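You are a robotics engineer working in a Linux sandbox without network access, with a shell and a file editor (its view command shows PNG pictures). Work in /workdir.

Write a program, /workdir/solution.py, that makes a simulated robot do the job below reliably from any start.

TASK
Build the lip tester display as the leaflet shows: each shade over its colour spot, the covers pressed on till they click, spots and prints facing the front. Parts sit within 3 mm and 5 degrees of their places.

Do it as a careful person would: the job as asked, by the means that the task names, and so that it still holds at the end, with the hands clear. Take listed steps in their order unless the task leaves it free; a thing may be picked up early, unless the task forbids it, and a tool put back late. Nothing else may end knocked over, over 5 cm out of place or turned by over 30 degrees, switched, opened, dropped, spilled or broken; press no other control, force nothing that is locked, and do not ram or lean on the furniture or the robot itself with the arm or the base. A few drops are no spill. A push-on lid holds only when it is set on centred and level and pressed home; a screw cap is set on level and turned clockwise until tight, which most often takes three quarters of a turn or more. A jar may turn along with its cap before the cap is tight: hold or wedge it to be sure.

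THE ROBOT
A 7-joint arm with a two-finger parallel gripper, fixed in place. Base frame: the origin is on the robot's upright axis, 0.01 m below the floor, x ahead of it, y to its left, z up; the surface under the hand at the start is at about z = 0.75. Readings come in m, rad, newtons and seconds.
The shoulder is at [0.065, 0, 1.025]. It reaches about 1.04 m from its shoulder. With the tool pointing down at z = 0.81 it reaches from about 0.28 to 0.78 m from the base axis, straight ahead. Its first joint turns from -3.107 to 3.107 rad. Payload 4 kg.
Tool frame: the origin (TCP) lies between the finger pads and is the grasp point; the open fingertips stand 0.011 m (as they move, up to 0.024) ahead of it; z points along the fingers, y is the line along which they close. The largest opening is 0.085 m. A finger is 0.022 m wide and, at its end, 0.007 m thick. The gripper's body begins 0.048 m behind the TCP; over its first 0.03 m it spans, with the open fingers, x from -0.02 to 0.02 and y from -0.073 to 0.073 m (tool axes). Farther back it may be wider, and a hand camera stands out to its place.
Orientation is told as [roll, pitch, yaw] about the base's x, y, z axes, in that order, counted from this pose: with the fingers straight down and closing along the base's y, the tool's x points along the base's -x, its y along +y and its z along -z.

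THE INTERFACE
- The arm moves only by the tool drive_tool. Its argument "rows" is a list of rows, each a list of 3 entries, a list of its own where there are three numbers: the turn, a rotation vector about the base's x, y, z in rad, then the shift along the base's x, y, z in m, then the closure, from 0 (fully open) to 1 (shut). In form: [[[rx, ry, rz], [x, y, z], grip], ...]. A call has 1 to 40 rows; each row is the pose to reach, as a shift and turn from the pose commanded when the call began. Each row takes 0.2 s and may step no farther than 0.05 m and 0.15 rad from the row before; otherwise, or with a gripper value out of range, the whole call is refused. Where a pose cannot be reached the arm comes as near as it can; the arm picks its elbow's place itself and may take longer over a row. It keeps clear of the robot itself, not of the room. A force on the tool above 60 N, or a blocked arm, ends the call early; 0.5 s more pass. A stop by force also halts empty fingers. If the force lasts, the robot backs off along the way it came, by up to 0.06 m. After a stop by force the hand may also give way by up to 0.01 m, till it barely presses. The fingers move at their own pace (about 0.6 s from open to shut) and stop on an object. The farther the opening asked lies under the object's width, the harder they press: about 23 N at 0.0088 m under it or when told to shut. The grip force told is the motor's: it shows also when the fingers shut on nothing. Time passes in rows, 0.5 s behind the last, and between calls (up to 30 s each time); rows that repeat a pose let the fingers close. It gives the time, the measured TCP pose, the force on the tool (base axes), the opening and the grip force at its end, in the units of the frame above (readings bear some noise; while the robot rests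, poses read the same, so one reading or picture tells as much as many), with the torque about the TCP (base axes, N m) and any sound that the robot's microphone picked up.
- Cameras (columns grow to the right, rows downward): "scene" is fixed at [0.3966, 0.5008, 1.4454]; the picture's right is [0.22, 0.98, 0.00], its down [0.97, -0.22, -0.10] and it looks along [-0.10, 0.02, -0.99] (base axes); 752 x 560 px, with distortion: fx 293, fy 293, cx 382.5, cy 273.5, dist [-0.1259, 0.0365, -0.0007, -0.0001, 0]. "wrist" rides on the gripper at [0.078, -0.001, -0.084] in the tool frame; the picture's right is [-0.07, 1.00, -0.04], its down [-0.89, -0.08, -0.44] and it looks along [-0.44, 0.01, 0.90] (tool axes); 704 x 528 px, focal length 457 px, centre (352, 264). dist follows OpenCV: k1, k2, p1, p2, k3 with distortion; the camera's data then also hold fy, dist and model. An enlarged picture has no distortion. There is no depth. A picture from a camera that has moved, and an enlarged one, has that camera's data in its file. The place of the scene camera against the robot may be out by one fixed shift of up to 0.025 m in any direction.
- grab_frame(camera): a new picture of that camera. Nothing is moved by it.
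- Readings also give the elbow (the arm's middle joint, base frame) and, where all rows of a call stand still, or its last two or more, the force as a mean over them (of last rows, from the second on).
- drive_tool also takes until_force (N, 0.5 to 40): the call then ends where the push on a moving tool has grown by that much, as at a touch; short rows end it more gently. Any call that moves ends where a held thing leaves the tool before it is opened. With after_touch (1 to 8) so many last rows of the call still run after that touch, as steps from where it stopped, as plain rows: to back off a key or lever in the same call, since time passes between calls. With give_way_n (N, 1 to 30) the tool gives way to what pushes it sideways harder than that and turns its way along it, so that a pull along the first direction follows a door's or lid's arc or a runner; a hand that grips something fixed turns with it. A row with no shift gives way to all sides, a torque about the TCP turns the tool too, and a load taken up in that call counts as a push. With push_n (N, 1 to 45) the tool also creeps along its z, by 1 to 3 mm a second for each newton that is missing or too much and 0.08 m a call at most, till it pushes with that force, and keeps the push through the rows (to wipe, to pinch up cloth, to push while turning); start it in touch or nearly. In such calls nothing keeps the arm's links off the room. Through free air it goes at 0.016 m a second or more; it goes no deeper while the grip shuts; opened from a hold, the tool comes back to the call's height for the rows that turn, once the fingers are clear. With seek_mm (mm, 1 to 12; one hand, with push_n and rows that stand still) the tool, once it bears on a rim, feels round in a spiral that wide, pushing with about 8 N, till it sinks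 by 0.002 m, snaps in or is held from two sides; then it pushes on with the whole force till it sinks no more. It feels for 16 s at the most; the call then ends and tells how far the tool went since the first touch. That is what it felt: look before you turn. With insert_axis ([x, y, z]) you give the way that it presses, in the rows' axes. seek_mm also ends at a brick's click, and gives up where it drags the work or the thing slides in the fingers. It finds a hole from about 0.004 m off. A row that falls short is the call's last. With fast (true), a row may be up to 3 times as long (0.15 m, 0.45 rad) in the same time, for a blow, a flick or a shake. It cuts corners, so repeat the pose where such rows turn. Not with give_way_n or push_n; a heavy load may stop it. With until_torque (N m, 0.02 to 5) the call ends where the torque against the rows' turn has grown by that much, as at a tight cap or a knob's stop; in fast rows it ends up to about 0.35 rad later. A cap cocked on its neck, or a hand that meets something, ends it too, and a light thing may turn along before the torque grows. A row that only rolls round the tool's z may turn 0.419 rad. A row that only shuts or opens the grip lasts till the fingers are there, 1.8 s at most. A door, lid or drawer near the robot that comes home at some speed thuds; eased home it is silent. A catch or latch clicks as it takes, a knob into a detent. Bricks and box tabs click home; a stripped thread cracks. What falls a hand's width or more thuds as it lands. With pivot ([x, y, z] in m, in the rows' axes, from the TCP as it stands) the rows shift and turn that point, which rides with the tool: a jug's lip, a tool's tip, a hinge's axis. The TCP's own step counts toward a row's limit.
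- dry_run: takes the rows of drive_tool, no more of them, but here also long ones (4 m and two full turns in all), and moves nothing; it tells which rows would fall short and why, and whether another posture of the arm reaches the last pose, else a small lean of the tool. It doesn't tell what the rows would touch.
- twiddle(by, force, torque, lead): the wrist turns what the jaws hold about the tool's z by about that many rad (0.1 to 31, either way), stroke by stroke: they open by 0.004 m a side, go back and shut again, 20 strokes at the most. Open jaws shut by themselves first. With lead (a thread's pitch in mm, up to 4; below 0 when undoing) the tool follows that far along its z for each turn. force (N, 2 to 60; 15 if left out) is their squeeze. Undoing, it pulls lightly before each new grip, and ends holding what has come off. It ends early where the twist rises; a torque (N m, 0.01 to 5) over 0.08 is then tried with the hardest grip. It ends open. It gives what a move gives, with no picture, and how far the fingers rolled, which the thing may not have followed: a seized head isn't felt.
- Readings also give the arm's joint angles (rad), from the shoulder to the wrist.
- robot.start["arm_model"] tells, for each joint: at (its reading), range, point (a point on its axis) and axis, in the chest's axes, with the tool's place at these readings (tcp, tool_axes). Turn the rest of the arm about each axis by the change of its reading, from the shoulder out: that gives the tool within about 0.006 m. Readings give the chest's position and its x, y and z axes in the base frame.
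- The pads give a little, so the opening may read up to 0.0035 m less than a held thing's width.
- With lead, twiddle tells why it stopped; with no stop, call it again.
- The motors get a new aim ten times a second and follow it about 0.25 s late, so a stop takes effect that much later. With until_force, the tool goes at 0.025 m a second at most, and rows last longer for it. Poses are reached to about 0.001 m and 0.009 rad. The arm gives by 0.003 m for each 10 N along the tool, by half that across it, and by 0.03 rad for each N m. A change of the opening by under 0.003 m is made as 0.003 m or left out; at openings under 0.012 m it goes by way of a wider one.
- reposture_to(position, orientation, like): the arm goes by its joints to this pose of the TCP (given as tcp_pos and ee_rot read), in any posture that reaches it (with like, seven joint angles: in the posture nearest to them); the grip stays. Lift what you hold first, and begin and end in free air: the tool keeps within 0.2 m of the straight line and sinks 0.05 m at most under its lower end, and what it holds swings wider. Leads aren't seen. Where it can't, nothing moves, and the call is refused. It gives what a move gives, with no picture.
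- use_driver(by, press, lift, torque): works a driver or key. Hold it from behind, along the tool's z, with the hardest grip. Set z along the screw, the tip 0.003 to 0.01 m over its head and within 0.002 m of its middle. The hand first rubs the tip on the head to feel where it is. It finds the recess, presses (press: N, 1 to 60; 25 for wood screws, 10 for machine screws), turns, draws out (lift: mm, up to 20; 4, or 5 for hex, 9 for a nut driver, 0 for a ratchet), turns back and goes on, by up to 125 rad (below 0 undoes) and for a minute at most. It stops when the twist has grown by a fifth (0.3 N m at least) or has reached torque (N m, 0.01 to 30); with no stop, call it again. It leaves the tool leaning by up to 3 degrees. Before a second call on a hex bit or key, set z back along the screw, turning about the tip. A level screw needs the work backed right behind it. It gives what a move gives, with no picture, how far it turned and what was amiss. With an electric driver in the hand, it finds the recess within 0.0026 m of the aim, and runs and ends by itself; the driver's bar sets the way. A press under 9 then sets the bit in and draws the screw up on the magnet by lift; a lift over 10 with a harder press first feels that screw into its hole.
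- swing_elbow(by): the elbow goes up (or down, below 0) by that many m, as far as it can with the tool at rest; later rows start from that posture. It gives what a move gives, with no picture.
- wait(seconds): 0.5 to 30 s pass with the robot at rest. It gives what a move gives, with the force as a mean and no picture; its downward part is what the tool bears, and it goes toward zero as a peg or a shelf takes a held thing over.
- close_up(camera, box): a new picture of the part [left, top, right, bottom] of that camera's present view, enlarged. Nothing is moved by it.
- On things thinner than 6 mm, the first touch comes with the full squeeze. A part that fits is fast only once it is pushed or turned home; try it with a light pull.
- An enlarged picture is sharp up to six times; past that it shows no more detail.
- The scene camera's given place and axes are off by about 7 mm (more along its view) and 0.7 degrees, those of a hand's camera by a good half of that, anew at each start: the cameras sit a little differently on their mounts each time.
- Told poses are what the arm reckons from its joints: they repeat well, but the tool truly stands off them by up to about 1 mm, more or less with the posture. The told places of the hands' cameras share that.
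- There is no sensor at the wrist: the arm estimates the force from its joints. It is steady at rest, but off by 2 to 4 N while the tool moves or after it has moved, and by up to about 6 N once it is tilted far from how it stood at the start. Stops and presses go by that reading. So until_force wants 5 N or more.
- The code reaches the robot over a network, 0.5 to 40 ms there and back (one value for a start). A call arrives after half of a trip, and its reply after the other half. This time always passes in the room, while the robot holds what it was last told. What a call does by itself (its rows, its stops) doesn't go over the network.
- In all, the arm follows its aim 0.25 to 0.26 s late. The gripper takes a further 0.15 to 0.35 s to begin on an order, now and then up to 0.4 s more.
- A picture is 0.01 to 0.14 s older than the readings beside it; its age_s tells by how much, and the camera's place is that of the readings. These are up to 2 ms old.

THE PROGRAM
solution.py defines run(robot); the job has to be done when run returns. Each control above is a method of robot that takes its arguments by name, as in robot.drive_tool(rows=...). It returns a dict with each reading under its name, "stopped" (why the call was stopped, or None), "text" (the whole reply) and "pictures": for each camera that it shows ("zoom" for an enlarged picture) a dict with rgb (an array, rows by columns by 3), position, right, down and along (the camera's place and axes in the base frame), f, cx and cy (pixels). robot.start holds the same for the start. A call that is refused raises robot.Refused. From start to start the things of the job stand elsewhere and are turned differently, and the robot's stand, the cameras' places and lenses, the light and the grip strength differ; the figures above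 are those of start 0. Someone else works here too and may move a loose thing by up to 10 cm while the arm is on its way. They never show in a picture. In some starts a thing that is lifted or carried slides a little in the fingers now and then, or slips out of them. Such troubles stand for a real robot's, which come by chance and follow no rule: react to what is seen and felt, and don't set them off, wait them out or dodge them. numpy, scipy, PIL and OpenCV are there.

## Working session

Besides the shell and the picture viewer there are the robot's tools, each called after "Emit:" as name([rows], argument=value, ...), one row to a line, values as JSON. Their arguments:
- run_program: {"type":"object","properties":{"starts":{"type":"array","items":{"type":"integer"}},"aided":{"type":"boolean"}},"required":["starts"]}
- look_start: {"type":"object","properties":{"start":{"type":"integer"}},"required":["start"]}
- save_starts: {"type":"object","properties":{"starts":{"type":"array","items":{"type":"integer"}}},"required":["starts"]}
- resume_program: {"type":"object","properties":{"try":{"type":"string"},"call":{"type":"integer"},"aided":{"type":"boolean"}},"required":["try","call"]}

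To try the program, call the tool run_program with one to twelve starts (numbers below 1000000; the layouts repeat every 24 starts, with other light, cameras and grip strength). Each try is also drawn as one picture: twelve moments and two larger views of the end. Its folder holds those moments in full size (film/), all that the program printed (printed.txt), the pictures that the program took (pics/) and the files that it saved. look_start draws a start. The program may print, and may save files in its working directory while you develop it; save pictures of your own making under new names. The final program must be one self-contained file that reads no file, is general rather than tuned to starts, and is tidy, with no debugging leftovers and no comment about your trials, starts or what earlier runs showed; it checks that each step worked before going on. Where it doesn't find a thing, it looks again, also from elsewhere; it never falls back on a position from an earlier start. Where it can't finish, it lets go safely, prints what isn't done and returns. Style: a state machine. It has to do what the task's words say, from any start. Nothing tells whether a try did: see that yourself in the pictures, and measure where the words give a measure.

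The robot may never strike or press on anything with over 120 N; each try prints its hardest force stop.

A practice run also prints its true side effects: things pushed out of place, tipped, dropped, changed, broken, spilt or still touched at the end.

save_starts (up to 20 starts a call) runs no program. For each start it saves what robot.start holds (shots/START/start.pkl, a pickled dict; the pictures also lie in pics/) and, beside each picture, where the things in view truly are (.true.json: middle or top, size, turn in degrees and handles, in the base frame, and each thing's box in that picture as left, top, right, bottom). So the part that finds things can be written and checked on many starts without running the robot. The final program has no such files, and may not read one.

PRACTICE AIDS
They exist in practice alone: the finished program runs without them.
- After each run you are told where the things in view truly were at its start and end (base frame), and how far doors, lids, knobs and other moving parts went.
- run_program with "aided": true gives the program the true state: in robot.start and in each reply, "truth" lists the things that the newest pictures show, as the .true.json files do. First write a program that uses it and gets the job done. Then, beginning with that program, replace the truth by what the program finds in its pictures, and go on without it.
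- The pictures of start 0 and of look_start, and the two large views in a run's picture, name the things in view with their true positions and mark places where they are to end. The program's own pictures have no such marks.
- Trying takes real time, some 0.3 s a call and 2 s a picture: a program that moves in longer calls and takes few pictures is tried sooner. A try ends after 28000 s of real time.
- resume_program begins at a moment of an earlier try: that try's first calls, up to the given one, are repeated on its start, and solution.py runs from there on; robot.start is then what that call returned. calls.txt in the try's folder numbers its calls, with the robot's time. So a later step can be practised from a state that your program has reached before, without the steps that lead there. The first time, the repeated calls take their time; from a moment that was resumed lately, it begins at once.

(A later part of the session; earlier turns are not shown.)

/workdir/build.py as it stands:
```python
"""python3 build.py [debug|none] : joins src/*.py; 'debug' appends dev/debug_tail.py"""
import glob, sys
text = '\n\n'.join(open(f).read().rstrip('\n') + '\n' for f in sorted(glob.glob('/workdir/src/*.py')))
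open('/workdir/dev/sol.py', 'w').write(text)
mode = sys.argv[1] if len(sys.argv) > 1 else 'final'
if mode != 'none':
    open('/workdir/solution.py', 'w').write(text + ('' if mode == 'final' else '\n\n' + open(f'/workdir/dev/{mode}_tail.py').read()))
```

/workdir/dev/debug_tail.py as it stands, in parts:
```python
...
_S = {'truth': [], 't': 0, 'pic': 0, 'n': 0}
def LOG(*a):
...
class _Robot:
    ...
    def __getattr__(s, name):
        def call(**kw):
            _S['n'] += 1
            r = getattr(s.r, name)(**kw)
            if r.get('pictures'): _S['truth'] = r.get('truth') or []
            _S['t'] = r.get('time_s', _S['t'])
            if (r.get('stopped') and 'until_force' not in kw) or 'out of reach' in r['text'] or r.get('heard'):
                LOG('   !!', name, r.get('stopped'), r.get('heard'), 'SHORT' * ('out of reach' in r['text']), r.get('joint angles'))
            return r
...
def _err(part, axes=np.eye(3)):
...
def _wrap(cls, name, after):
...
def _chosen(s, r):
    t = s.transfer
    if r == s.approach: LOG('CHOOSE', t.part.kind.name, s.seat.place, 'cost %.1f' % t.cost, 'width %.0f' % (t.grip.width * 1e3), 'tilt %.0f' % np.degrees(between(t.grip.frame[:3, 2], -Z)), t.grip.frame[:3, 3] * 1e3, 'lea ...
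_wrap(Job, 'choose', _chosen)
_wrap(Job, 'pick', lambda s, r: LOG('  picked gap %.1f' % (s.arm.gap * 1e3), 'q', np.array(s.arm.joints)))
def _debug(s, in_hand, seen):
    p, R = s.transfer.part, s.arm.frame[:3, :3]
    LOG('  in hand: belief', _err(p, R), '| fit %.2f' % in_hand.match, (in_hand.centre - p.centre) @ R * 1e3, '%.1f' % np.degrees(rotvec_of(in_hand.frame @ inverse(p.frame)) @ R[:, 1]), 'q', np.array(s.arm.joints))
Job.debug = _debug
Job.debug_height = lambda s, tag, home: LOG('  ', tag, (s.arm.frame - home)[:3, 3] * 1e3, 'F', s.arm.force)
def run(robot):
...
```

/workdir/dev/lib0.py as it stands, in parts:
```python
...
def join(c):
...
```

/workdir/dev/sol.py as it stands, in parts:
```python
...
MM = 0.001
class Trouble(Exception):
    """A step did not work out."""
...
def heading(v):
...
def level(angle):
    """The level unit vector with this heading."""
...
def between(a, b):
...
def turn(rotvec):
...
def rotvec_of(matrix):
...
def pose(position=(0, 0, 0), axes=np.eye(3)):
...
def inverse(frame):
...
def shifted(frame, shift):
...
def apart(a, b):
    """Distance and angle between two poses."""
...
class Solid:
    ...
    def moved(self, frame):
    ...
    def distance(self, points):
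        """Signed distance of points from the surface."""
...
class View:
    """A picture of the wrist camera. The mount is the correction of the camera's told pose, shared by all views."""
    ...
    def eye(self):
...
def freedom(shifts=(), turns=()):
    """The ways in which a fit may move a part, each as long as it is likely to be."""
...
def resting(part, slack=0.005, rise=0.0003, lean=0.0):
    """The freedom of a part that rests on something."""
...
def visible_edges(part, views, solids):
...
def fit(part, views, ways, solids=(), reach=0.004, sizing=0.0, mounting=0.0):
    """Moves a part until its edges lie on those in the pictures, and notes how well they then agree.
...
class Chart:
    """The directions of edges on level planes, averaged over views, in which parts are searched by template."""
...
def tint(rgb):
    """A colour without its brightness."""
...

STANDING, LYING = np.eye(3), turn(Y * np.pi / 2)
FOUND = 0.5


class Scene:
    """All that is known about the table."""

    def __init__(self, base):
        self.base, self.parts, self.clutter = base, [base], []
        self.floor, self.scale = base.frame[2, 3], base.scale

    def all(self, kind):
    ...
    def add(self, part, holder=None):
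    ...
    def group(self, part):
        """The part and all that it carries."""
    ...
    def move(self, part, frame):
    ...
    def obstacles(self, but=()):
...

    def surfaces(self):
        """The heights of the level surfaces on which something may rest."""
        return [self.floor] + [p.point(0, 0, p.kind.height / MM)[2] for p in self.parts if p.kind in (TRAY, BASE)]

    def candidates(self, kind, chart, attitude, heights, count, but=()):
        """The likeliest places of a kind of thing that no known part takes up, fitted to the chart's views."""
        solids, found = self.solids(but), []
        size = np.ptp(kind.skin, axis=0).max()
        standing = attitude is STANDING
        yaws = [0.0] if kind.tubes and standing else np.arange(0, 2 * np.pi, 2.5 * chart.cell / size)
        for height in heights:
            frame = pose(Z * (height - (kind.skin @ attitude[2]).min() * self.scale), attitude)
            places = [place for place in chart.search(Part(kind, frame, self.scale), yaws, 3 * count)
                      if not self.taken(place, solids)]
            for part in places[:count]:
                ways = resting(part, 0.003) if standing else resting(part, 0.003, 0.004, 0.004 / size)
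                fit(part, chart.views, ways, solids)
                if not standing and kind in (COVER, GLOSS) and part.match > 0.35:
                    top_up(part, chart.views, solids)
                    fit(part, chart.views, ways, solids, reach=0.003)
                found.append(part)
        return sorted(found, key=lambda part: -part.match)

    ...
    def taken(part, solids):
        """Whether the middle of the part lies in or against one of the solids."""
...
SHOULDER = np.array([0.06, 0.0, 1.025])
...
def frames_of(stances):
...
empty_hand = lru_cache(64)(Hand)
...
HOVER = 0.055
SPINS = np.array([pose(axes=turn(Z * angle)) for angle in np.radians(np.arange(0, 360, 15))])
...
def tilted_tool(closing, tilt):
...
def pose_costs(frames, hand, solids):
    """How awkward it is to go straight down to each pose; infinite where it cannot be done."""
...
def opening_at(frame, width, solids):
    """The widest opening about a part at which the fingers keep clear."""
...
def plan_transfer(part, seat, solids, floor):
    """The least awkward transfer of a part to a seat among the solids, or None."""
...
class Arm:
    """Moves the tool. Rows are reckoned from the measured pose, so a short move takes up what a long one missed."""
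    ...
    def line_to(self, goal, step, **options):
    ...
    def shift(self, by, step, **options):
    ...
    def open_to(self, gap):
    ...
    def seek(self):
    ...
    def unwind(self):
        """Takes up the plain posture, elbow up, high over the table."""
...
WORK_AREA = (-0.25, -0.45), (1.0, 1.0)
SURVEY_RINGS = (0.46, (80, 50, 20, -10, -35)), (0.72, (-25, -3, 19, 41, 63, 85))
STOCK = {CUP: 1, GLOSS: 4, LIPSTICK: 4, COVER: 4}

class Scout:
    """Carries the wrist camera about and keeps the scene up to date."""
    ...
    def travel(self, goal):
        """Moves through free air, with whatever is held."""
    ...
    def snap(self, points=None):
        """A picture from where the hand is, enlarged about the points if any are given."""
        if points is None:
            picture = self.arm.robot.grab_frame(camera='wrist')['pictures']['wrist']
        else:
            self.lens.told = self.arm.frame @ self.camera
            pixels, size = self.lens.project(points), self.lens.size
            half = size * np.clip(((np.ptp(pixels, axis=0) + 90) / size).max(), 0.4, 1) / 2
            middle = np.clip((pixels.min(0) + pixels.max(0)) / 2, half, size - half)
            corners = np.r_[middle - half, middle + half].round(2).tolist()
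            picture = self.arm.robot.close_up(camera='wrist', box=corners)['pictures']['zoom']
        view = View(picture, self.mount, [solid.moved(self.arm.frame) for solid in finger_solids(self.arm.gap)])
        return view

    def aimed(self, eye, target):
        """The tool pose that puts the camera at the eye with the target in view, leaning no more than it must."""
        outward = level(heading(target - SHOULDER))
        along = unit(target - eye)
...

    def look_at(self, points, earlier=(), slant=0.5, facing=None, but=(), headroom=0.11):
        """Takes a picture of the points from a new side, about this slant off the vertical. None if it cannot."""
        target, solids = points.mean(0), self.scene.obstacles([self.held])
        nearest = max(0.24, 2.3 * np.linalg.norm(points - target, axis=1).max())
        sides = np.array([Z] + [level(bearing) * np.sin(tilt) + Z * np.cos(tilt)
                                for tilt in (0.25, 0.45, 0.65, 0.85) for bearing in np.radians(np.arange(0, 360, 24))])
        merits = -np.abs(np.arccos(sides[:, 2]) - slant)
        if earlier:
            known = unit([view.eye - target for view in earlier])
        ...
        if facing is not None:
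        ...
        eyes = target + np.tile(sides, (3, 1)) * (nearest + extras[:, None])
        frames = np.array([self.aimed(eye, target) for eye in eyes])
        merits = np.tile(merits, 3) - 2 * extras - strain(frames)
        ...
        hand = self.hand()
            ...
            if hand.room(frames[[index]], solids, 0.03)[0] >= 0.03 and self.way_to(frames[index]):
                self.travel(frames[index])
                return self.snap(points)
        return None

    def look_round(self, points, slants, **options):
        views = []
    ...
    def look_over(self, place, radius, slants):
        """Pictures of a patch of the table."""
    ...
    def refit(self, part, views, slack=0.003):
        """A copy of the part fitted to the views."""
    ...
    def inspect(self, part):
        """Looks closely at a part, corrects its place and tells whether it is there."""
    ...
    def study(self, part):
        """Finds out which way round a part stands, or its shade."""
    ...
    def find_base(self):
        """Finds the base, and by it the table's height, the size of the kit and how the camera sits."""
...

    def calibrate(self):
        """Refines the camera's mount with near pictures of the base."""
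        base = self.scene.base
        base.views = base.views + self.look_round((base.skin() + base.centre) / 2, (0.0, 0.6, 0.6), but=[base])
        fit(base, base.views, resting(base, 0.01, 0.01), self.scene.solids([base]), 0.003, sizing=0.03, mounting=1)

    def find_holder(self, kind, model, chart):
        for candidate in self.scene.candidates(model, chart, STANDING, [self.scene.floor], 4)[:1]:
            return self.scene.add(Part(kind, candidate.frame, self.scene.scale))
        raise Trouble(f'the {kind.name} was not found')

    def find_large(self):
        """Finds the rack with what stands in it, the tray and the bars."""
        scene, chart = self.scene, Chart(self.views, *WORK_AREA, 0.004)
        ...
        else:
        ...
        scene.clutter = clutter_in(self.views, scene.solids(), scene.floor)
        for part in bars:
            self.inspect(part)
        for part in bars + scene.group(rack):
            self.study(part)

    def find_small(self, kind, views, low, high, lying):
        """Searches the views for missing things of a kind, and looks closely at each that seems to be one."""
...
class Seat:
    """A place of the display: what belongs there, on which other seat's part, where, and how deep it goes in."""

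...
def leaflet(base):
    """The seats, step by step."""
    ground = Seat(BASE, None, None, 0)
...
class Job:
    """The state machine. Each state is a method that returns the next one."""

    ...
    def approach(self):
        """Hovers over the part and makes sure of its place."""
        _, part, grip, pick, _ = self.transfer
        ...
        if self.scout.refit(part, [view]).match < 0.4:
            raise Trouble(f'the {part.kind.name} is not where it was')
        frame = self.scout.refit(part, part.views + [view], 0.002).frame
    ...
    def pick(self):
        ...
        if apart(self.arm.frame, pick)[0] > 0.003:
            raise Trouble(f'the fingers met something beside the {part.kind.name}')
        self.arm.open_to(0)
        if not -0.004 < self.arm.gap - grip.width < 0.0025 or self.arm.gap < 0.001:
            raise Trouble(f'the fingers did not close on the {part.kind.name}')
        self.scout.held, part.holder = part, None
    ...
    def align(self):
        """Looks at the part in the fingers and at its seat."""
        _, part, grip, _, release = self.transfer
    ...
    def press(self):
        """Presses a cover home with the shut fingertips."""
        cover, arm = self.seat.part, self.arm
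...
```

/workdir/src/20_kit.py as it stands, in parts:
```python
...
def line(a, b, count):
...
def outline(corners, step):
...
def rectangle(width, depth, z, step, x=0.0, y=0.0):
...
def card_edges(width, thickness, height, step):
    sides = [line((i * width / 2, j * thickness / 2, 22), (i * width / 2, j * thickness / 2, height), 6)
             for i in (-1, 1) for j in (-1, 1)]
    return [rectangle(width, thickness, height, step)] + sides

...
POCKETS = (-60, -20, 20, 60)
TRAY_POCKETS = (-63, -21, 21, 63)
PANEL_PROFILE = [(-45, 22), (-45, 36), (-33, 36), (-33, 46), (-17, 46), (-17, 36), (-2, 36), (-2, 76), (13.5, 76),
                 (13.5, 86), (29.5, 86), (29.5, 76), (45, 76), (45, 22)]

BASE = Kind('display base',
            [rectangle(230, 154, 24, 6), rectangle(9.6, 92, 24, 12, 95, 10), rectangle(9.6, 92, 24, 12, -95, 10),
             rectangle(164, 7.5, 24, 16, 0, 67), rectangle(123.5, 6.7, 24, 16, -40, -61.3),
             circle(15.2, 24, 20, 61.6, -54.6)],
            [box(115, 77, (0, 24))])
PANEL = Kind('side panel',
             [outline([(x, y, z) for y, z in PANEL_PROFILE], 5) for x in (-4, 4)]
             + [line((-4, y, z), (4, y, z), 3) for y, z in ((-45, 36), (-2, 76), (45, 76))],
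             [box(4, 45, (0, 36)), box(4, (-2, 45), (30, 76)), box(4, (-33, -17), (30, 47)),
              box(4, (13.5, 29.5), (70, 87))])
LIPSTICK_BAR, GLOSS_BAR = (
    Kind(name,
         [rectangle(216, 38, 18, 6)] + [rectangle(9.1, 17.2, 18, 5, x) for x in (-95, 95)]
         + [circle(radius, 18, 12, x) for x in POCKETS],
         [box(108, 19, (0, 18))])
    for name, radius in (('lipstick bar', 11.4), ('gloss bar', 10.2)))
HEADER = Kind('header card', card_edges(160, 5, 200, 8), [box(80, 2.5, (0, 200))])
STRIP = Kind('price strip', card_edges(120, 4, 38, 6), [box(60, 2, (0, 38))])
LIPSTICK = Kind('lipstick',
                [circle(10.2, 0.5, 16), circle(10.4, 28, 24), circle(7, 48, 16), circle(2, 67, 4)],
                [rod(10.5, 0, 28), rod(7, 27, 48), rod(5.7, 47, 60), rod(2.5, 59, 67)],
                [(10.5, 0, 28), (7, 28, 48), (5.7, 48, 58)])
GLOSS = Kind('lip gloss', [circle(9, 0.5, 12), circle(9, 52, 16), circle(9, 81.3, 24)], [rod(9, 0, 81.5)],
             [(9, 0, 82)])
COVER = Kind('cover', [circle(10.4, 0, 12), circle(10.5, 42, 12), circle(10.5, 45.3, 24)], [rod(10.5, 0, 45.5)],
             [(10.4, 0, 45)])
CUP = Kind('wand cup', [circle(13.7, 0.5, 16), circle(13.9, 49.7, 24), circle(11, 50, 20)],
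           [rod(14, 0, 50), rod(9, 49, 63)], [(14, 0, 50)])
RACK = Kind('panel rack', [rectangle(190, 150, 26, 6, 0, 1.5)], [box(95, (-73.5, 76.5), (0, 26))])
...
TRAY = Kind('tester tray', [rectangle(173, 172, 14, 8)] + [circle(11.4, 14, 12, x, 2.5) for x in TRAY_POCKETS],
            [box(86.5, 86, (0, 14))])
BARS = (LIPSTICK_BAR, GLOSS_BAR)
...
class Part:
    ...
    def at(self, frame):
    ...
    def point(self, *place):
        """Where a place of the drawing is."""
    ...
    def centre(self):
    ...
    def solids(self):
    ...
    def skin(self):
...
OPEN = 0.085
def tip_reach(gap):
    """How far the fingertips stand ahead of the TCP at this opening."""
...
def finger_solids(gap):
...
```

```bash
cd /workdir && python3 - <<'EOF'
import re
p='src/20_kit.py'; s=open(p).read()
s=s.replace("""    sides = [line((i * width / 2, j * thickness / 2, 22), (i * width / 2, j * thickness / 2, height), 6)
             for i in (-1, 1) for j in (-1, 1)]
    return [rectangle(width, thickness, height, step)] + sides""","""    corners = [(-width / 2, height), (-width / 2, 0), (width / 2, 0), (width / 2, height)]
    faces = [outline([(x, y, z) for x, z in corners], height / 8) for y in (-thickness / 2, thickness / 2)]
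    ends = [line((x, -thickness / 2, z), (x, thickness / 2, z), 2) for x, z in corners]
    return [rectangle(width, thickness, height, step)] + faces + ends""")
s=s.replace("""PANEL_PROFILE = [(-45, 22), (-45, 36), (-33, 36), (-33, 46), (-17, 46), (-17, 36), (-2, 36), (-2, 76), (13.5, 76),
                 (13.5, 86), (29.5, 86), (29.5, 76), (45, 76), (45, 22)]""","""PANEL_PROFILE = [(-45, 0), (-45, 36), (-33, 36), (-33, 46), (-17, 46), (-17, 36), (-2, 36), (-2, 76), (13.5, 76),
                 (13.5, 86), (29.5, 86), (29.5, 76), (45, 76), (45, 0), (-45, 0)]""")
s=s.replace("""for y, z in ((-45, 36), (-2, 76), (45, 76))],""","""for y, z in ((-45, 0), (-45, 36), (-2, 76), (45, 76), (45, 0))],""")
open(p,'w').write(s)

p='src/70_scout.py'; s=open(p).read()
s=s.replace("""STOCK = {CUP: 1, GLOSS: 4, LIPSTICK: 4, COVER: 4}""","""STOCK = {PANEL: 2, LIPSTICK_BAR: 1, GLOSS_BAR: 1, HEADER: 1, STRIP: 1, CUP: 1, GLOSS: 4, LIPSTICK: 4, COVER: 4}""")
s=s.replace("""        view = View(picture, self.mount, [solid.moved(self.arm.frame) for solid in finger_solids(self.arm.gap)])
        return view

    def aimed(self, eye, target):
        \"\"\"The tool pose that puts the camera at the eye with the target in view, leaning no more than it must.\"\"\"
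        outward = level(heading(target - SHOULDER))""","""        return View(picture, self.mount, [solid.moved(self.arm.frame) for solid in finger_solids(self.arm.gap)])

    def aimed(self, eye, target, twist):
        \"\"\"The tool pose that puts the camera at the eye with the target in view, leaning no more than it must.\"\"\"
        outward = level(heading(target - SHOULDER) + twist)""")
s=s.replace("but=(), headroom=0.11):","but=(), headroom=0.11, twist=0.0):")
s=s.replace("self.aimed(eye, target) for eye","self.aimed(eye, target, twist) for eye")
s=s.replace("""                self.travel(frames[index])
                return self.snap(points)
""","""                self.travel(frames[index])
                view = self.snap(points)
                view.blockers += self.held.solids() if self.held else []
                return view
""")
a=s.index("    def calibrate(self):"); b=s.index("    def find_large(self):")
s=s[:a]+'''    def calibrate(self):
        """Refines the camera's mount with near pictures of the base, taken with the hand turned this way and that."""
        scene, base = self.scene, self.scene.base
        for twist, share in ((-1.5, 1.0), (-1.5, 0.3), (0.0, 0.3), (1.5, 0.3), (1.5, 1.0)):
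            points = base.centre + share * (base.skin() - base.centre)
            base.views = base.views + self.look_round(points, (0.3,), but=[base], twist=twist, near=0.17)
        for reach in (0.004, 0.002):
            fit(base, base.views, resting(base, 0.01, 0.01), scene.solids([base]), reach, sizing=0.03, mounting=1)
        for part in scene.parts[1:]:
            part.frame, part.scale = shifted(part.frame, Z * (base.frame[2, 3] - scene.floor)), base.scale
        scene.floor, scene.scale = base.frame[2, 3], base.scale

'''+s[b:]
s=s.replace("headroom=0.11, twist=0.0):","headroom=0.1, twist=0.0, near=0.24):").replace("nearest = max(0.24, 2.3","nearest = max(near, 2.3")
s=s.replace("""        for part in bars:
            self.inspect(part)
""","""        self.calibrate()
        for part in [rack, *scene.all(TRAY), *bars]:
            self.inspect(part)
""")
a=s.index("    def find_small(self")
s=s[:a]+'''    def find(self, kind, views, low, high):
        """Searches the views for missing things of a kind, and looks closely at each that seems to be one."""
        scene, chart = self.scene, Chart(views, low, high, 0.002 if kind.tubes else 0.003)
        for attitude in attitudes_of(kind):
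            if len(scene.all(kind)) == STOCK[kind]:
                return
            count = 100 if kind is LIPSTICK and attitude is STANDING else 15 if kind.tubes else 5
            looks = 0
            for part in scene.candidates(kind, chart, attitude, scene.levels(kind, attitude), count):
                if len(scene.all(kind)) < STOCK[kind] and part.match > 0.4 and looks < 3 and not scene.taken(part, scene.solids()):
                    if self.inspect(scene.add(part, scene.holder_of(part))) and part.match > SURE:
                        self.study(part)
                    else:
                        scene.parts.remove(part)
                        looks += 1

    def follow(self, holder, views):
        """Finds the base, the rack or the tray again near where it was."""
        scene = self.scene
        chart = Chart(views, holder.centre - 0.3, holder.centre + 0.3, 0.003)
        guesses = [holder] + chart.search(holder.at(pose(Z * scene.floor, holder.frame[:3, :3])), np.radians(np.arange(-60, 61, 2)), 3)
        trials = []
        for frame in [guess.frame for guess in guesses]:
            scene.move(holder, frame)
            trials.append(self.refit(holder, views, 0.006))
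        best = max(trials, key=lambda trial: trial.match)
        scene.move(holder, (best if best.match > max(FOUND, trials[0].match + 0.05) else trials[0]).frame)

    def review(self, views):
        """Holds what is known against new pictures: follows holders that moved and forgets parts that are gone."""
        scene = self.scene
        shown = [part for part in scene.parts
                 if part is not self.held and any(view.frames(part.skin()).mean() > 0.7 for view in views)]
        for part in shown:
            if part.kind not in STOCK:
                self.follow(part, views)
        for part in shown:
            if part.kind in STOCK and visible_edges(part, views, scene.solids([part])):
                if self.refit(part, views).match < FOUND and not self.inspect(part):
                    scene.forget(part)
'''
open(p,'w').write(s)

p='src/40_scene.py'; s=open(p).read()
s=s.replace("""STANDING, LYING = np.eye(3), turn(Y * np.pi / 2)
FOUND = 0.5
""","""STANDING, LYING = np.eye(3), turn(Y * np.pi / 2)
FOUND, SURE = 0.5, 0.6


def attitudes_of(kind):
    \"\"\"The ways in which a kind of part may rest.\"\"\"
    if kind.tubes:
        return STANDING, LYING
    return (STANDING, LYING, LYING.T) if kind is PANEL else (STANDING, turn(X * np.pi / 2))
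""")
a=s.index("    def surfaces(self):"); b=s.index("    def candidates(")
s=s[:a]+'''    def levels(self, kind, attitude):
        """The heights of the surfaces on which a part may rest."""
        if attitude is STANDING and kind is not COVER:
            return [self.floor + (0 if kind in (LIPSTICK, CUP, *BARS) else 0.005 * self.scale)]
        return [self.floor + height * self.scale for height in (0, TRAY.height, BASE.height)]

    def holder_of(self, part):
        """The base, rack or tray that a part stands on, or None."""
        return next((holder for holder in self.parts if holder.kind in (BASE, RACK, TRAY)
                     and holder.solids()[0].distance(np.r_[part.centre[:2], holder.centre[2]]) < 0), None)

    def forget(self, part):
        for member in self.group(part):
            self.parts.remove(member)

'''+s[b:]
open(p,'w').write(s)
EOF
cat > src/80_job.py <<'EOF'
# ---------------------------------------------------------------- the job

class Seat:
    """A place of the display: what belongs there, on which other seat's part, where, and how deep it goes in."""

    def __init__(self, kind, below, foot, depth, spot=None):
        self.kind, self.below, self.foot, self.depth, self.spot = kind, below, foot, depth, spot
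        self.part = None

    @property
    def place(self):
        holder = self.below.part
        return Place(holder, holder.seat(*self.foot), self.depth * MM * holder.scale)


class Place:
    """Where a part may be put: its pose on a holder, or on the table, and how deep it goes in."""

    def __init__(self, holder, frame, depth=0.0):
        self.holder, self.depth = holder, depth
        self.local = inverse(holder.frame) @ frame if holder else frame

    @property
    def frame(self):
        return self.holder.frame @ self.local if self.holder else self.local


def leaflet(base):
    """The seats, step by step."""
    ground = Seat(BASE, None, None, 0)
    ground.part = base
    low, high = Seat(LIPSTICK_BAR, ground, (0, -15, 44), 12), Seat(GLOSS_BAR, ground, (0, 31.5, 84), 12)
    lipsticks, glosses = ([Seat(kind, bar, (x, 0, 5), 13, spot) for spot, x in enumerate(POCKETS)]
                          for kind, bar in ((LIPSTICK, low), (GLOSS, high)))
    return [[Seat(PANEL, ground, (x, 10, 8), 16) for x in (-95, 95)], [low], [high], lipsticks, glosses,
            [Seat(COVER, lipstick, (0, 0, 28), 22) for lipstick in lipsticks],
            [Seat(CUP, ground, (61.6, -54.6, 8), 16)], [Seat(STRIP, ground, (-40, -61.3, 8), 16)],
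            [Seat(HEADER, ground, (0, 67, 8), 16)]]


class Job:
    """The state machine. Each state is a method that returns the next one."""

    def __init__(self, robot):
        self.arm = Arm(robot)
        self.scout = Scout(self.arm)
        self.scene = self.seat = self.place = self.origin = self.transfer = self.hover = None
        self.steps, self.setbacks = [], Counter()

    def run(self):
        state = self.survey
        while state:
            try:
                state = state()
            except (Trouble, self.arm.robot.Refused) as trouble:
                state = self.after(trouble, state)

    def after(self, trouble, state):
        """The state that follows a trouble."""
        print(f'{state.__name__}: {trouble}')
        self.setbacks[self.seat] += 1
        if state == self.finish:
            return None
        if self.setbacks[self.seat] > 4:
            return self.finish
        return self.recover if self.steps else self.survey

    def survey(self):
        scout = self.scout
        self.arm.unwind()
        scout.views = scout.survey(0.1 * self.setbacks[None])
        scout.find_base()
        scout.find_large()
        self.scene = scout.scene
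        tray = self.scene.all(TRAY)[0]
        scout.views += scout.look_over(tray.centre, 0.15, (0.0, 0.5, 0.5))
        for kind in (GLOSS, COVER):
            scout.find(kind, scout.views, tray.centre - 0.22, tray.centre + 0.22)
        for kind in (CUP, LIPSTICK):
            scout.find(kind, scout.views, *WORK_AREA)
        self.steps = leaflet(self.scene.base)
        return self.choose

    def choose(self):
        for seat in itertools.chain(*self.steps):
            seat.part = seat.part if seat.part in self.scene.parts else None
        step = next((step for step in self.steps if not all(seat.part for seat in step)), None)
        if step is None:
            return self.finish
        seats = sorted((seat for seat in step if not seat.part),
                       key=lambda seat: -np.linalg.norm(seat.place.frame[:3, 3] - SHOULDER))
        self.seat, self.transfer = seats[0], None
        loose = [part for part in self.scene.all(self.seat.kind) if part not in [seat.part for seat in step]]
        if len(loose) < len(seats):
            return self.search
        pairs = list(itertools.product(seats, loose))
        if self.seat.spot is not None:
            spots = tint([seat.below.part.colour[seat.spot] for seat in seats])
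            unlike = ((spots[:, None] - tint([part.colour for part in loose])) ** 2).sum(2)
            pairs = [(seats[i], loose[j]) for i, j in zip(*linear_sum_assignment(unlike))]
        for seat in seats:
            plans = [plan_transfer(part, seat.place.frame, self.scene.obstacles([part]), self.scene.floor)
                     for other, part in pairs if other is seat]
            if any(plans):
                self.seat, self.place = seat, seat.place
                self.transfer = min(filter(None, plans), key=lambda plan: plan.cost)
                return self.approach
        print(f'no way to bring the {self.seat.kind.name} to its place')
        return self.finish

    def approach(self):
        """Hovers over the part and makes sure of its place."""
        _, part, grip, pick, _ = self.transfer
        self.arm.opening = opening_at(pick, grip.width, self.scene.obstacles([part]))
        self.scout.travel(shifted(pick, Z * HOVER))
        seen = self.scout.refit(part, [self.scout.snap()], 0.002)
        if seen.match < 0.5:
            raise Trouble(f'the {part.kind.name} is not where it was')
        self.transfer = self.transfer._replace(pick=seen.frame @ inverse(part.frame) @ pick)
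        part.frame = seen.frame
        return self.pick

    def pick(self):
        _, part, grip, pick, _ = self.transfer
        arm, self.hover = self.arm, shifted(pick, Z * HOVER)
        arm.line_to(self.hover, 0.005)
        arm.line_to(pick, 0.005, until_force=8)
        if apart(arm.frame, pick)[0] > 0.003:
            raise Trouble(f'the fingers met something beside the {part.kind.name}')
        if self.scout.refit(part, [self.scout.snap()], 0.002).match < 0.3:
            raise Trouble(f'the {part.kind.name} is not between the fingers')
        opening = arm.opening
        arm.open_to(0)
        if not -0.004 < arm.gap - grip.width < 0.0025 or arm.gap < 0.001:
            arm.open_to(opening)
            raise Trouble(f'the fingers did not close on the {part.kind.name}')
        self.debug_closed()
        self.origin = Place(part.holder, part.frame, max(0, part.holder.point(0, 0, part.holder.kind.height / MM)[2] - part.frame[2, 3]) if part.holder else 0)
        self.scout.held, part.holder = part, None
        arm.line_to(self.hover, 0.008)
        part.frame = arm.frame @ inverse(grip.frame)
        if arm.gap < grip.width / 2:
            raise Trouble(f'the {part.kind.name} slipped out of the fingers')
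        self.hover = None
        return self.carry

    def carry(self):
        _, part, grip, _, release = self.transfer
        self.scout.travel(shifted(release @ grip.frame, Z * HOVER))
        return self.align

    def align(self):
        """Looks at the part in the fingers and at its seat."""
        _, part, grip, _, release = self.transfer
        view, tool, holder = self.scout.snap(), self.arm.frame, self.place.holder
        in_hand = fit(part.at(part.frame), [view], freedom(tool[:3, :3].T * [[0.003], [0.0002], [0.003]], [tool[:3, 1] * 0.1]))
        self.debug(in_hand, view)
        if holder:
            seen = self.scout.refit(holder, [view], 0.003)
            if seen.match > 0.5:
                self.transfer = self.transfer._replace(release=seen.frame @ inverse(holder.frame) @ release)
        return self.insert

    def insert(self):
        _, part, grip, _, release = self.transfer
        arm, home = self.arm, release @ grip.frame
        leaning, self.hover = between(release[:3, 2], self.place.frame[:3, 2]) > 0.05, shifted(home, Z * HOVER)
        depth = 0.005 if leaning else self.place.depth
        arm.line_to(shifted(home, Z * (HOVER - 0.005)), 0.005)
        if arm.line_to(shifted(home, Z * (depth + 0.004)), 0.005, until_force=8):
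            arm.line_to(shifted(home, -Z * (0 if leaning else 0.009)), 0.002, until_force=10)
        self.debug_height('down', home)
        limit = max(0.6 * depth, 0.004)
        if limit < (arm.frame - home)[2, 3] < depth + 0.008:
            arm.seek()
            self.debug_height('seek', home)
        part.frame = arm.frame @ inverse(grip.frame)
        if (arm.frame - home)[2, 3] > limit:
            raise Trouble(f'the {part.kind.name} does not go in')
        return self.release

    def release(self):
        _, part, grip, _, release = self.transfer
        self.arm.open_to(min(grip.width + 0.009, opening_at(self.arm.frame, grip.width, self.scene.obstacles([part]))))
        self.scout.held, part.frame, part.holder = None, self.place.frame, self.place.holder
        self.arm.shift(Z * HOVER, 0.012)
        self.hover = None
        return self.review if self.place is self.origin else self.press if part.kind is COVER else self.check

    def check(self):
        part = self.transfer.part
        if self.scout.refit(part, [self.scout.snap()], 0.002).match < 0.6 and not self.scout.inspect(part):
            raise Trouble(f'the {part.kind.name} does not sit in its place')
        self.seat.part = part
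        return self.choose

    def press(self):
        """Presses a cover home with the shut fingertips."""
        cover, arm = self.transfer.part, self.arm
        frames = []
        for tilt in (0, -0.1, 0.1, -0.2, 0.2, -0.3, 0.3):
            axes = tilted_tool(Y, tilt)
            corner = np.array([-0.009 * np.sign(round(axes[2, 0], 6)), 0, tip_reach(0)])
            frames.extend(pose(cover.point(0, 0, 45.5)) @ SPINS @ pose(-axes @ corner, axes))
        frames = np.array(frames)
        costs = pose_costs(frames, empty_hand(0), self.scene.obstacles([cover, cover.holder])) + 30 * (1 + frames[:, 2, 2])
        top = frames[costs.argmin()]
        arm.open_to(0)
        self.scout.travel(shifted(top, Z * 0.02))
        arm.sounds.clear()
        rest = arm.force[2]
        arm.line_to(shifted(top, -Z * 0.006), 0.003, until_force=8)
        self.debug_height(f'touch cost {costs.min():.1f}', top)
        pressed = 0.0
        while not arm.sounds and arm.force[2] - rest < 45 and pressed < 0.04:
            arm.shift(-Z * 0.004, 0.0021)
            pressed += 0.004
        self.debug_height(f'pressed {pressed:.3f} {arm.sounds}', top)
        arm.shift(Z * (pressed + 0.03), 0.008)
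        return self.check

    # ---- after a trouble

    def recover(self):
        """Gets the hand clear, and takes what it holds back to where it came from."""
        arm, scout, start = self.arm, self.scout, self.arm.frame
        if scout.held and arm.gap < self.transfer.grip.width / 2:
            scout.held = None
            self.scene.forget(self.transfer.part)
        if self.hover is not None:
            arm.shift(Z * (self.hover - arm.frame)[2, 3], 0.01)
            self.hover = None
        if not scout.held:
            return self.review
        _, part, grip, _, _ = self.transfer
        part.frame = arm.frame @ inverse(grip.frame)
        self.place = self.origin
        self.transfer = self.transfer._replace(release=self.transfer.pick @ inverse(grip.frame))
        return self.carry

    def review(self):
        """Looks again at the part that gave trouble and at all that is round it."""
        scout = self.scout
        self.arm.opening = OPEN
        if self.transfer:
            part = self.transfer.part
            views = scout.look_over(part.centre, 0.16, (0.0, 0.5, 0.5))
            scout.review(views)
            if part in self.scene.parts and not (part.holder and scout.inspect(part)):
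                self.scene.forget(part)
            for kind in STOCK:
                scout.find(kind, views, part.centre - 0.3, part.centre + 0.3)
        scout.review(scout.look_over(self.scene.base.centre, 0.15, (0.0, 0.5)))
        return self.choose

    def search(self):
        """Looks over the whole table for what is missing."""
        self.arm.opening = OPEN
        views = self.scout.survey(0.1 * (1 + self.setbacks[self.seat] % 3))
        self.scout.review(views)
        for kind in STOCK:
            self.scout.find(kind, views, *WORK_AREA)
        if len(self.scene.all(self.seat.kind)) < STOCK[self.seat.kind]:
            raise Trouble(f'a {self.seat.kind.name} is missing')
        return self.choose

    def finish(self):
        self.scout.travel(frames_of(np.array([[0.7, 0.45, 0.4, 0, 0, 0]]))[0])


def run(robot):
    Job(robot).run()
EOF
python3 - <<'EOF'
p='/workdir/dev/debug_tail.py'; s=open(p).read()
s=s.replace("s.seat.place, 'cost","s.seat.foot, 'cost")
s=s.replace("            if r.get('pictures'): _S['truth'] = r.get('truth') or []","            if r.get('pictures'): _S['truth'] = r.get('truth') or []; _S['picture'] = list(r['pictures'].values())[0]")
a=s.index("def _debug(s, in_hand"); b=s.index("Job.debug_height")
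s=s[:a]+'''_wrap(Scout, 'calibrate', lambda s, r: LOG('calib %.2f scale %.3f' % (s.scene.base.match, s.scene.scale), len(s.scene.base.views), _err(s.scene.base), s.mount[:3, 3] * 1e3, rotvec_of(s.mount) * 1e3, 'clutter', ''.join('Bo'[c.round] for c in s.scene.clutter)))
def _after(s, r, trouble, state):
    LOG('TROUBLE', state.__name__, trouble, '->', r and r.__name__, 'tcp', s.arm.frame[:3, 3] * 1e3, 'gap %.1f' % (s.arm.gap * 1e3))
_wrap(Job, 'after', _after)
def _over(s, r, place, *a):
    LOG('  look_over', len(r), [(t['name'][-9:], np.round(np.array(t['centre']) * 1e3).astype(int).tolist(), t['yaw'], t['tilt']) for t in _S['truth'] if t['tilt'] > 5])
_wrap(Scout, 'look_over', _over)
_CASES = []
def _shot(s):
    pic = dict(_S['picture']); pic['rgb'] = cv2.imencode('.png', np.asarray(pic['rgb']))[1]
    return dict(pic=pic, tool=s.arm.frame, gap=s.arm.gap, frame=s.transfer.part.frame, truth=_S['truth'], n=_S['n'])
def _closed(s):
    s.scout.snap(); p = s.transfer.part
    _S['closed'] = _shot(s)
    LOG('  closed: belief', _err(p.at(s.arm.frame @ inverse(s.transfer.grip.frame)), s.arm.frame[:3, :3]), 'F', s.arm.force)
Job.debug_closed = _closed
def _debug(s, in_hand, view):
    p, R = s.transfer.part, s.arm.frame[:3, :3]
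    _CASES.append(dict(kind=p.kind.name, scale=p.scale, mount=s.scout.mount.copy(), grip=s.transfer.grip.frame, closed=_S['closed'], now=_shot(s)))
    pickle.dump(_CASES, open('cases.pkl', 'wb'))
    LOG('  in hand: belief', _err(p, R), '| fit %.2f' % in_hand.match, (in_hand.centre - p.centre) @ R * 1e3, '%.1f' % np.degrees(rotvec_of(in_hand.frame @ inverse(p.frame)) @ R[:, 1]), 'q', np.array(s.arm.joints))
Job.debug = _debug
'''+s[b:]
open(p,'w').write(s)
EOF
python3 build.py debug && python3 -c "import sys; sys.path.insert(0,'dev'); import sol" && python3 -m pyflakes dev/sol.py; df -h /workdir | tail -1
```

```text
/dev/vda        252G  2.5G   79G   4% /
python3.13: No module named pyflakes
```

Emit:
run_program(starts=[18,3,13,14], aided=true)

```text
start 18: the program ran to its end; ended at 1136 s after 729 calls; force stops 0; side effects: none; picture: runs/017_start18/film.png
truly, at the start (base frame, m): display base middle [0.463, 0.315, 0.762], turned -73.0 degrees; stepped side panel middle [0.384, 0.571, 0.798], turned -166.0 degrees; stepped side panel middle [0.347, 0.562, 0.798], turned 14.0 degrees; lipstick bar middle [0.116, 0.459, 0.759], turned 126.0 degrees; gloss bar middle [0.242, 0.442, 0.759], turned -53.0 degrees; header card middle [0.42, 0.58, 0.853], turned 104.0 degrees; price strip middle [0.312, 0.553, 0.773], turned -76.0 degrees; matt lipstick middle [0.361, 0.194, 0.783], turned 43.0 degrees; matt lipstick middle [0.226, 0.334, 0.783], turned 46.0 degrees; matt lipstick middle [0.624, 0.33, 0.783], turned -54.0 degrees; matt lipstick middle [0.619, 0.417, 0.783], turned -172.0 degrees; sealed lip gloss middle [0.641, 0.187, 0.795], turned -126.0 degrees; sealed lip gloss middle [0.658, 0.148, 0.795], turned -149.0 degrees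; sealed lip gloss middle [0.674, 0.11, 0.795], turned 80.0 degrees; sealed lip gloss middle [0.69, 0.072, 0.795], turned -155.0 degrees; wand cup middle [0.392, 0.148, 0.781], turned -135.0 degrees
truly, at the end (base frame, m): display base middle [0.463, 0.315, 0.762], turned -73.0 degrees; stepped side panel middle [0.499, 0.229, 0.801], turned -73.0 degrees; stepped side panel middle [0.445, 0.409, 0.801], turned -73.0 degrees; lipstick bar middle [0.449, 0.311, 0.802], turned -74.0 degrees; gloss bar middle [0.492, 0.325, 0.842], turned -73.0 degrees; header card middle [0.42, 0.58, 0.853], turned 104.0 degrees; price strip middle [0.312, 0.553, 0.773], turned -76.0 degrees; matt lipstick middle [0.433, 0.368, 0.831], turned 43.0 degrees; matt lipstick middle [0.444, 0.331, 0.831], turned -10.0 degrees; matt lipstick middle [0.455, 0.292, 0.831], turned -44.0 degrees; matt lipstick middle [0.466, 0.254, 0.831], turned -171.0 degrees; sealed lip gloss middle [0.475, 0.382, 0.878], turned -54.0 degrees; sealed lip gloss middle [0.487, 0.344, 0.878], turned -72.0 degrees; sealed lip gloss middle [0.498, 0.306, 0.878], turned 157.0 degrees; sealed lip gloss middle [0.509, 0.268, 0.878], turned -93.0 degrees; wand cup middle [0.393, 0.149, 0.781], turned -135.0 degrees
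pick: the fingers did not close on the cover
search: a cover is missing
check: the cover does not sit in its place
insert: the wand cup does not go in
~~~~~~~~~~~~~^^
  File "solution.py", line 1390, in run
    state = state()
  File "solution.py", line 1584, in review
    scout.review(views)
    ~~~~~~~~~~~~^^^^^^^
  File "solution.py", line 1334, in review
    scene.forget(part)
    ~~~~~~~~~~~~^^^^^^
  File "solution.py", line 720, in forget
    self.parts.remove(member)
    ~~~~~~~~~~~~~~~~~^^^^^^^^
ValueError: list.remove(x): x not in list

start 3: the program ran to its end; ended at 932 s after 601 calls; force stops 0; side effects: none; picture: runs/017_start3/film.png
truly, at the start (base frame, m): display base middle [0.609, 0.066, 0.744], turned 108.0 degrees; stepped side panel middle [0.625, 0.303, 0.779], turned -179.0 degrees; stepped side panel middle [0.588, 0.303, 0.779], turned -179.0 degrees; lipstick bar middle [0.471, 0.357, 0.741], turned 87.0 degrees; gloss bar middle [0.329, 0.362, 0.741], turned -97.0 degrees; header card middle [0.66, 0.304, 0.833], turned 91.0 degrees; price strip middle [0.552, 0.302, 0.755], turned -89.0 degrees; matt lipstick middle [0.353, -0.12, 0.765], turned -126.0 degrees; matt lipstick middle [0.392, 0.106, 0.765], turned -20.0 degrees; matt lipstick middle [0.383, -0.186, 0.765], turned 44.0 degrees; matt lipstick middle [0.442, 0.132, 0.765], turned -178.0 degrees; sealed lip gloss middle [0.554, -0.25, 0.776], turned -146.0 degrees; sealed lip gloss middle [0.576, -0.173, 0.776], turned -94.0 degrees; sealed lip gloss middle [0.565, -0.211, 0.776], turned 155.0 degrees; sealed lip gloss middle [0.588, -0.134, 0.776], turned -168.0 degrees; wand cup middle [0.667, -0.2, 0.763], turned -91.0 degrees
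truly, at the end (base frame, m): display base middle [0.609, 0.066, 0.744], turned 108.0 degrees; stepped side panel middle [0.572, 0.149, 0.782], turned 108.0 degrees; stepped side panel middle [0.629, -0.023, 0.782], turned 108.0 degrees; lipstick bar middle [0.623, 0.07, 0.783], turned 108.0 degrees; gloss bar middle [0.581, 0.057, 0.821], turned 109.0 degrees; header card middle [0.66, 0.304, 0.833], turned 91.0 degrees; price strip middle [0.552, 0.302, 0.755], turned -89.0 degrees; matt lipstick middle [0.641, 0.016, 0.811], turned -107.0 degrees; matt lipstick middle [0.629, 0.052, 0.811], turned 14.0 degrees; matt lipstick middle [0.617, 0.088, 0.811], turned 125.0 degrees; matt lipstick middle [0.606, 0.124, 0.811], turned 118.0 degrees; sealed lip gloss middle [0.6, 0.002, 0.856], turned -82.0 degrees; sealed lip gloss middle [0.587, 0.038, 0.856], turned -60.0 degrees; sealed lip gloss middle [0.576, 0.075, 0.856], turned 146.0 degrees; sealed lip gloss middle [0.563, 0.111, 0.856], turned -180.0 degrees; wand cup middle [0.667, -0.2, 0.763], turned -91.0 degrees
search: a cover is missing
search: a cover is missing
search: a cover is missing
search: a cover is missing
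~~~^^
  File "solution.py", line 1390, in run
    state = state()
  File "solution.py", line 1596, in search
    self.scout.review(views)
    ~~~~~~~~~~~~~~~~~^^^^^^^
  File "solution.py", line 1334, in review
    scene.forget(part)
    ~~~~~~~~~~~~^^^^^^
  File "solution.py", line 720, in forget
    self.parts.remove(member)
    ~~~~~~~~~~~~~~~~~^^^^^^^^
ValueError: list.remove(x): x not in list

start 13: the program ran to its end; ended at 1684 s after 1042 calls; force stops 0; side effects: none; picture: runs/017_start13/film.png
truly, at the start (base frame, m): display base middle [0.52, 0.384, 0.753], turned 39.0 degrees; stepped side panel middle [0.447, 0.603, 0.791], turned -154.0 degrees; stepped side panel middle [0.411, 0.586, 0.791], turned -154.0 degrees; lipstick bar middle [0.223, 0.401, 0.75], turned -51.0 degrees; gloss bar middle [0.286, 0.498, 0.75], turned -62.0 degrees; header card middle [0.481, 0.62, 0.848], turned 116.0 degrees; price strip middle [0.377, 0.569, 0.765], turned -64.0 degrees; matt lipstick middle [0.657, 0.317, 0.775], turned -118.0 degrees; matt lipstick middle [0.501, -0.018, 0.775], turned 165.0 degrees; matt lipstick middle [0.713, 0.205, 0.775], turned 46.0 degrees; matt lipstick middle [0.479, 0.195, 0.775], turned -10.0 degrees; sealed lip gloss middle [0.589, 0.166, 0.787], turned 25.0 degrees; sealed lip gloss middle [0.621, 0.137, 0.787], turned 114.0 degrees; sealed lip gloss middle [0.684, 0.079, 0.787], turned -180.0 degrees; sealed lip gloss middle [0.652, 0.108, 0.787], turned 8.0 degrees; wand cup middle [0.381, 0.234, 0.773], turned -45.0 degrees
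truly, at the end (base frame, m): display base middle [0.52, 0.384, 0.753], turned 38.0 degrees; stepped side panel middle [0.438, 0.331, 0.794], turned 39.0 degrees; stepped side panel middle [0.586, 0.456, 0.8], turned 38.0 degrees; lipstick bar middle [0.527, 0.375, 0.801], turned 40.0 degrees; gloss bar middle [0.477, 0.426, 0.807], turned 75.0 degrees; header card middle [0.528, 0.611, 0.848], turned 122.0 degrees; price strip middle [0.429, 0.55, 0.765], turned -58.0 degrees; matt lipstick middle [0.593, 0.211, 0.751], turned 108.0 degrees; matt lipstick middle [0.507, 0.364, 0.83], turned -84.0 degrees; matt lipstick middle [0.538, 0.391, 0.832], turned 142.0 degrees; matt lipstick middle [0.57, 0.418, 0.833], turned -61.0 degrees; sealed lip gloss middle [0.479, 0.322, 0.774], turned 37.0 degrees; sealed lip gloss middle [0.498, 0.337, 0.774], turned -142.0 degrees; sealed lip gloss middle [0.621, 0.248, 0.75], turned -141.0 degrees; sealed lip gloss middle [0.637, 0.274, 0.75], turned -124.0 degrees; wand cup middle [0.381, 0.234, 0.773], turned -45.0 degrees
search: a cover is missing
search: a cover is missing
search: a cover is missing
search: a cover is missing
search: a side panel is missing
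search: a side panel is missing
search: a side panel is missing
search: a side panel is missing
search: a side panel is missing
search: a side panel is missing

start 14: the program ran to its end; ended at 296 s after 193 calls; force stops 0; side effects: none; picture: runs/017_start14/film.png
truly, at the start (base frame, m): display base middle [0.262, 0.483, 0.755], turned -53.0 degrees; stepped side panel middle [0.097, 0.706, 0.792], turned -155.0 degrees; stepped side panel middle [0.062, 0.689, 0.792], turned 25.0 degrees; lipstick bar middle [-0.062, 0.532, 0.752], turned -48.0 degrees; gloss bar middle [0.032, 0.542, 0.752], turned -47.0 degrees; header card middle [0.131, 0.722, 0.849], turned 115.0 degrees; price strip middle [0.028, 0.673, 0.767], turned -65.0 degrees; matt lipstick middle [0.316, 0.192, 0.777], turned -143.0 degrees; matt lipstick middle [0.367, 0.554, 0.777], turned 121.0 degrees; matt lipstick middle [0.456, 0.539, 0.777], turned -68.0 degrees; matt lipstick middle [0.27, 0.665, 0.777], turned -2.0 degrees; sealed lip gloss middle [0.518, 0.353, 0.789], turned -174.0 degrees; sealed lip gloss middle [0.554, 0.332, 0.789], turned -98.0 degrees; sealed lip gloss middle [0.481, 0.375, 0.789], turned -102.0 degrees; sealed lip gloss middle [0.445, 0.397, 0.789], turned 124.0 degrees; wand cup middle [0.183, 0.361, 0.775], turned -162.0 degrees
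truly, at the end (base frame, m): display base middle [0.262, 0.483, 0.755], turned -53.0 degrees; stepped side panel middle [0.327, 0.413, 0.795], turned -53.0 degrees; stepped side panel middle [0.213, 0.567, 0.795], turned -53.0 degrees; lipstick bar middle [0.25, 0.475, 0.796], turned -53.0 degrees; gloss bar middle [0.287, 0.503, 0.837], turned -54.0 degrees; header card middle [0.131, 0.722, 0.849], turned 115.0 degrees; price strip middle [0.028, 0.673, 0.767], turned -65.0 degrees; matt lipstick middle [0.367, 0.554, 0.777], turned 121.0 degrees; matt lipstick middle [0.456, 0.539, 0.777], turned -68.0 degrees; matt lipstick middle [0.27, 0.665, 0.777], turned -2.0 degrees; sealed lip gloss middle [0.518, 0.353, 0.789], turned -174.0 degrees; sealed lip gloss middle [0.554, 0.332, 0.789], turned -98.0 degrees; sealed lip gloss middle [0.481, 0.375, 0.789], turned -102.0 degrees; sealed lip gloss middle [0.445, 0.397, 0.789], turned 124.0 degrees; wand cup middle [0.183, 0.361, 0.775], turned -162.0 degrees; lipstick cover middle [0.369, 0.286, 0.781], turned -168.0 degrees
un()
         ~~~~~~~~~~~~~~~~~~~~~~^^
  File "solution.py", line 1390, in run
    state = state()
  File "solution.py", line 1638, in g
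    r = f(self, *a, **k); after(self, r, *a, **k); return r
  File "solution.py", line 1434, in choose
    spots = tint([seat.below.part.colour[seat.spot] for seat in seats])
                  ~~~~~~~~~~~~~~~~~~~~~~^^^^^^^^^^^
IndexError: list index out of range
```

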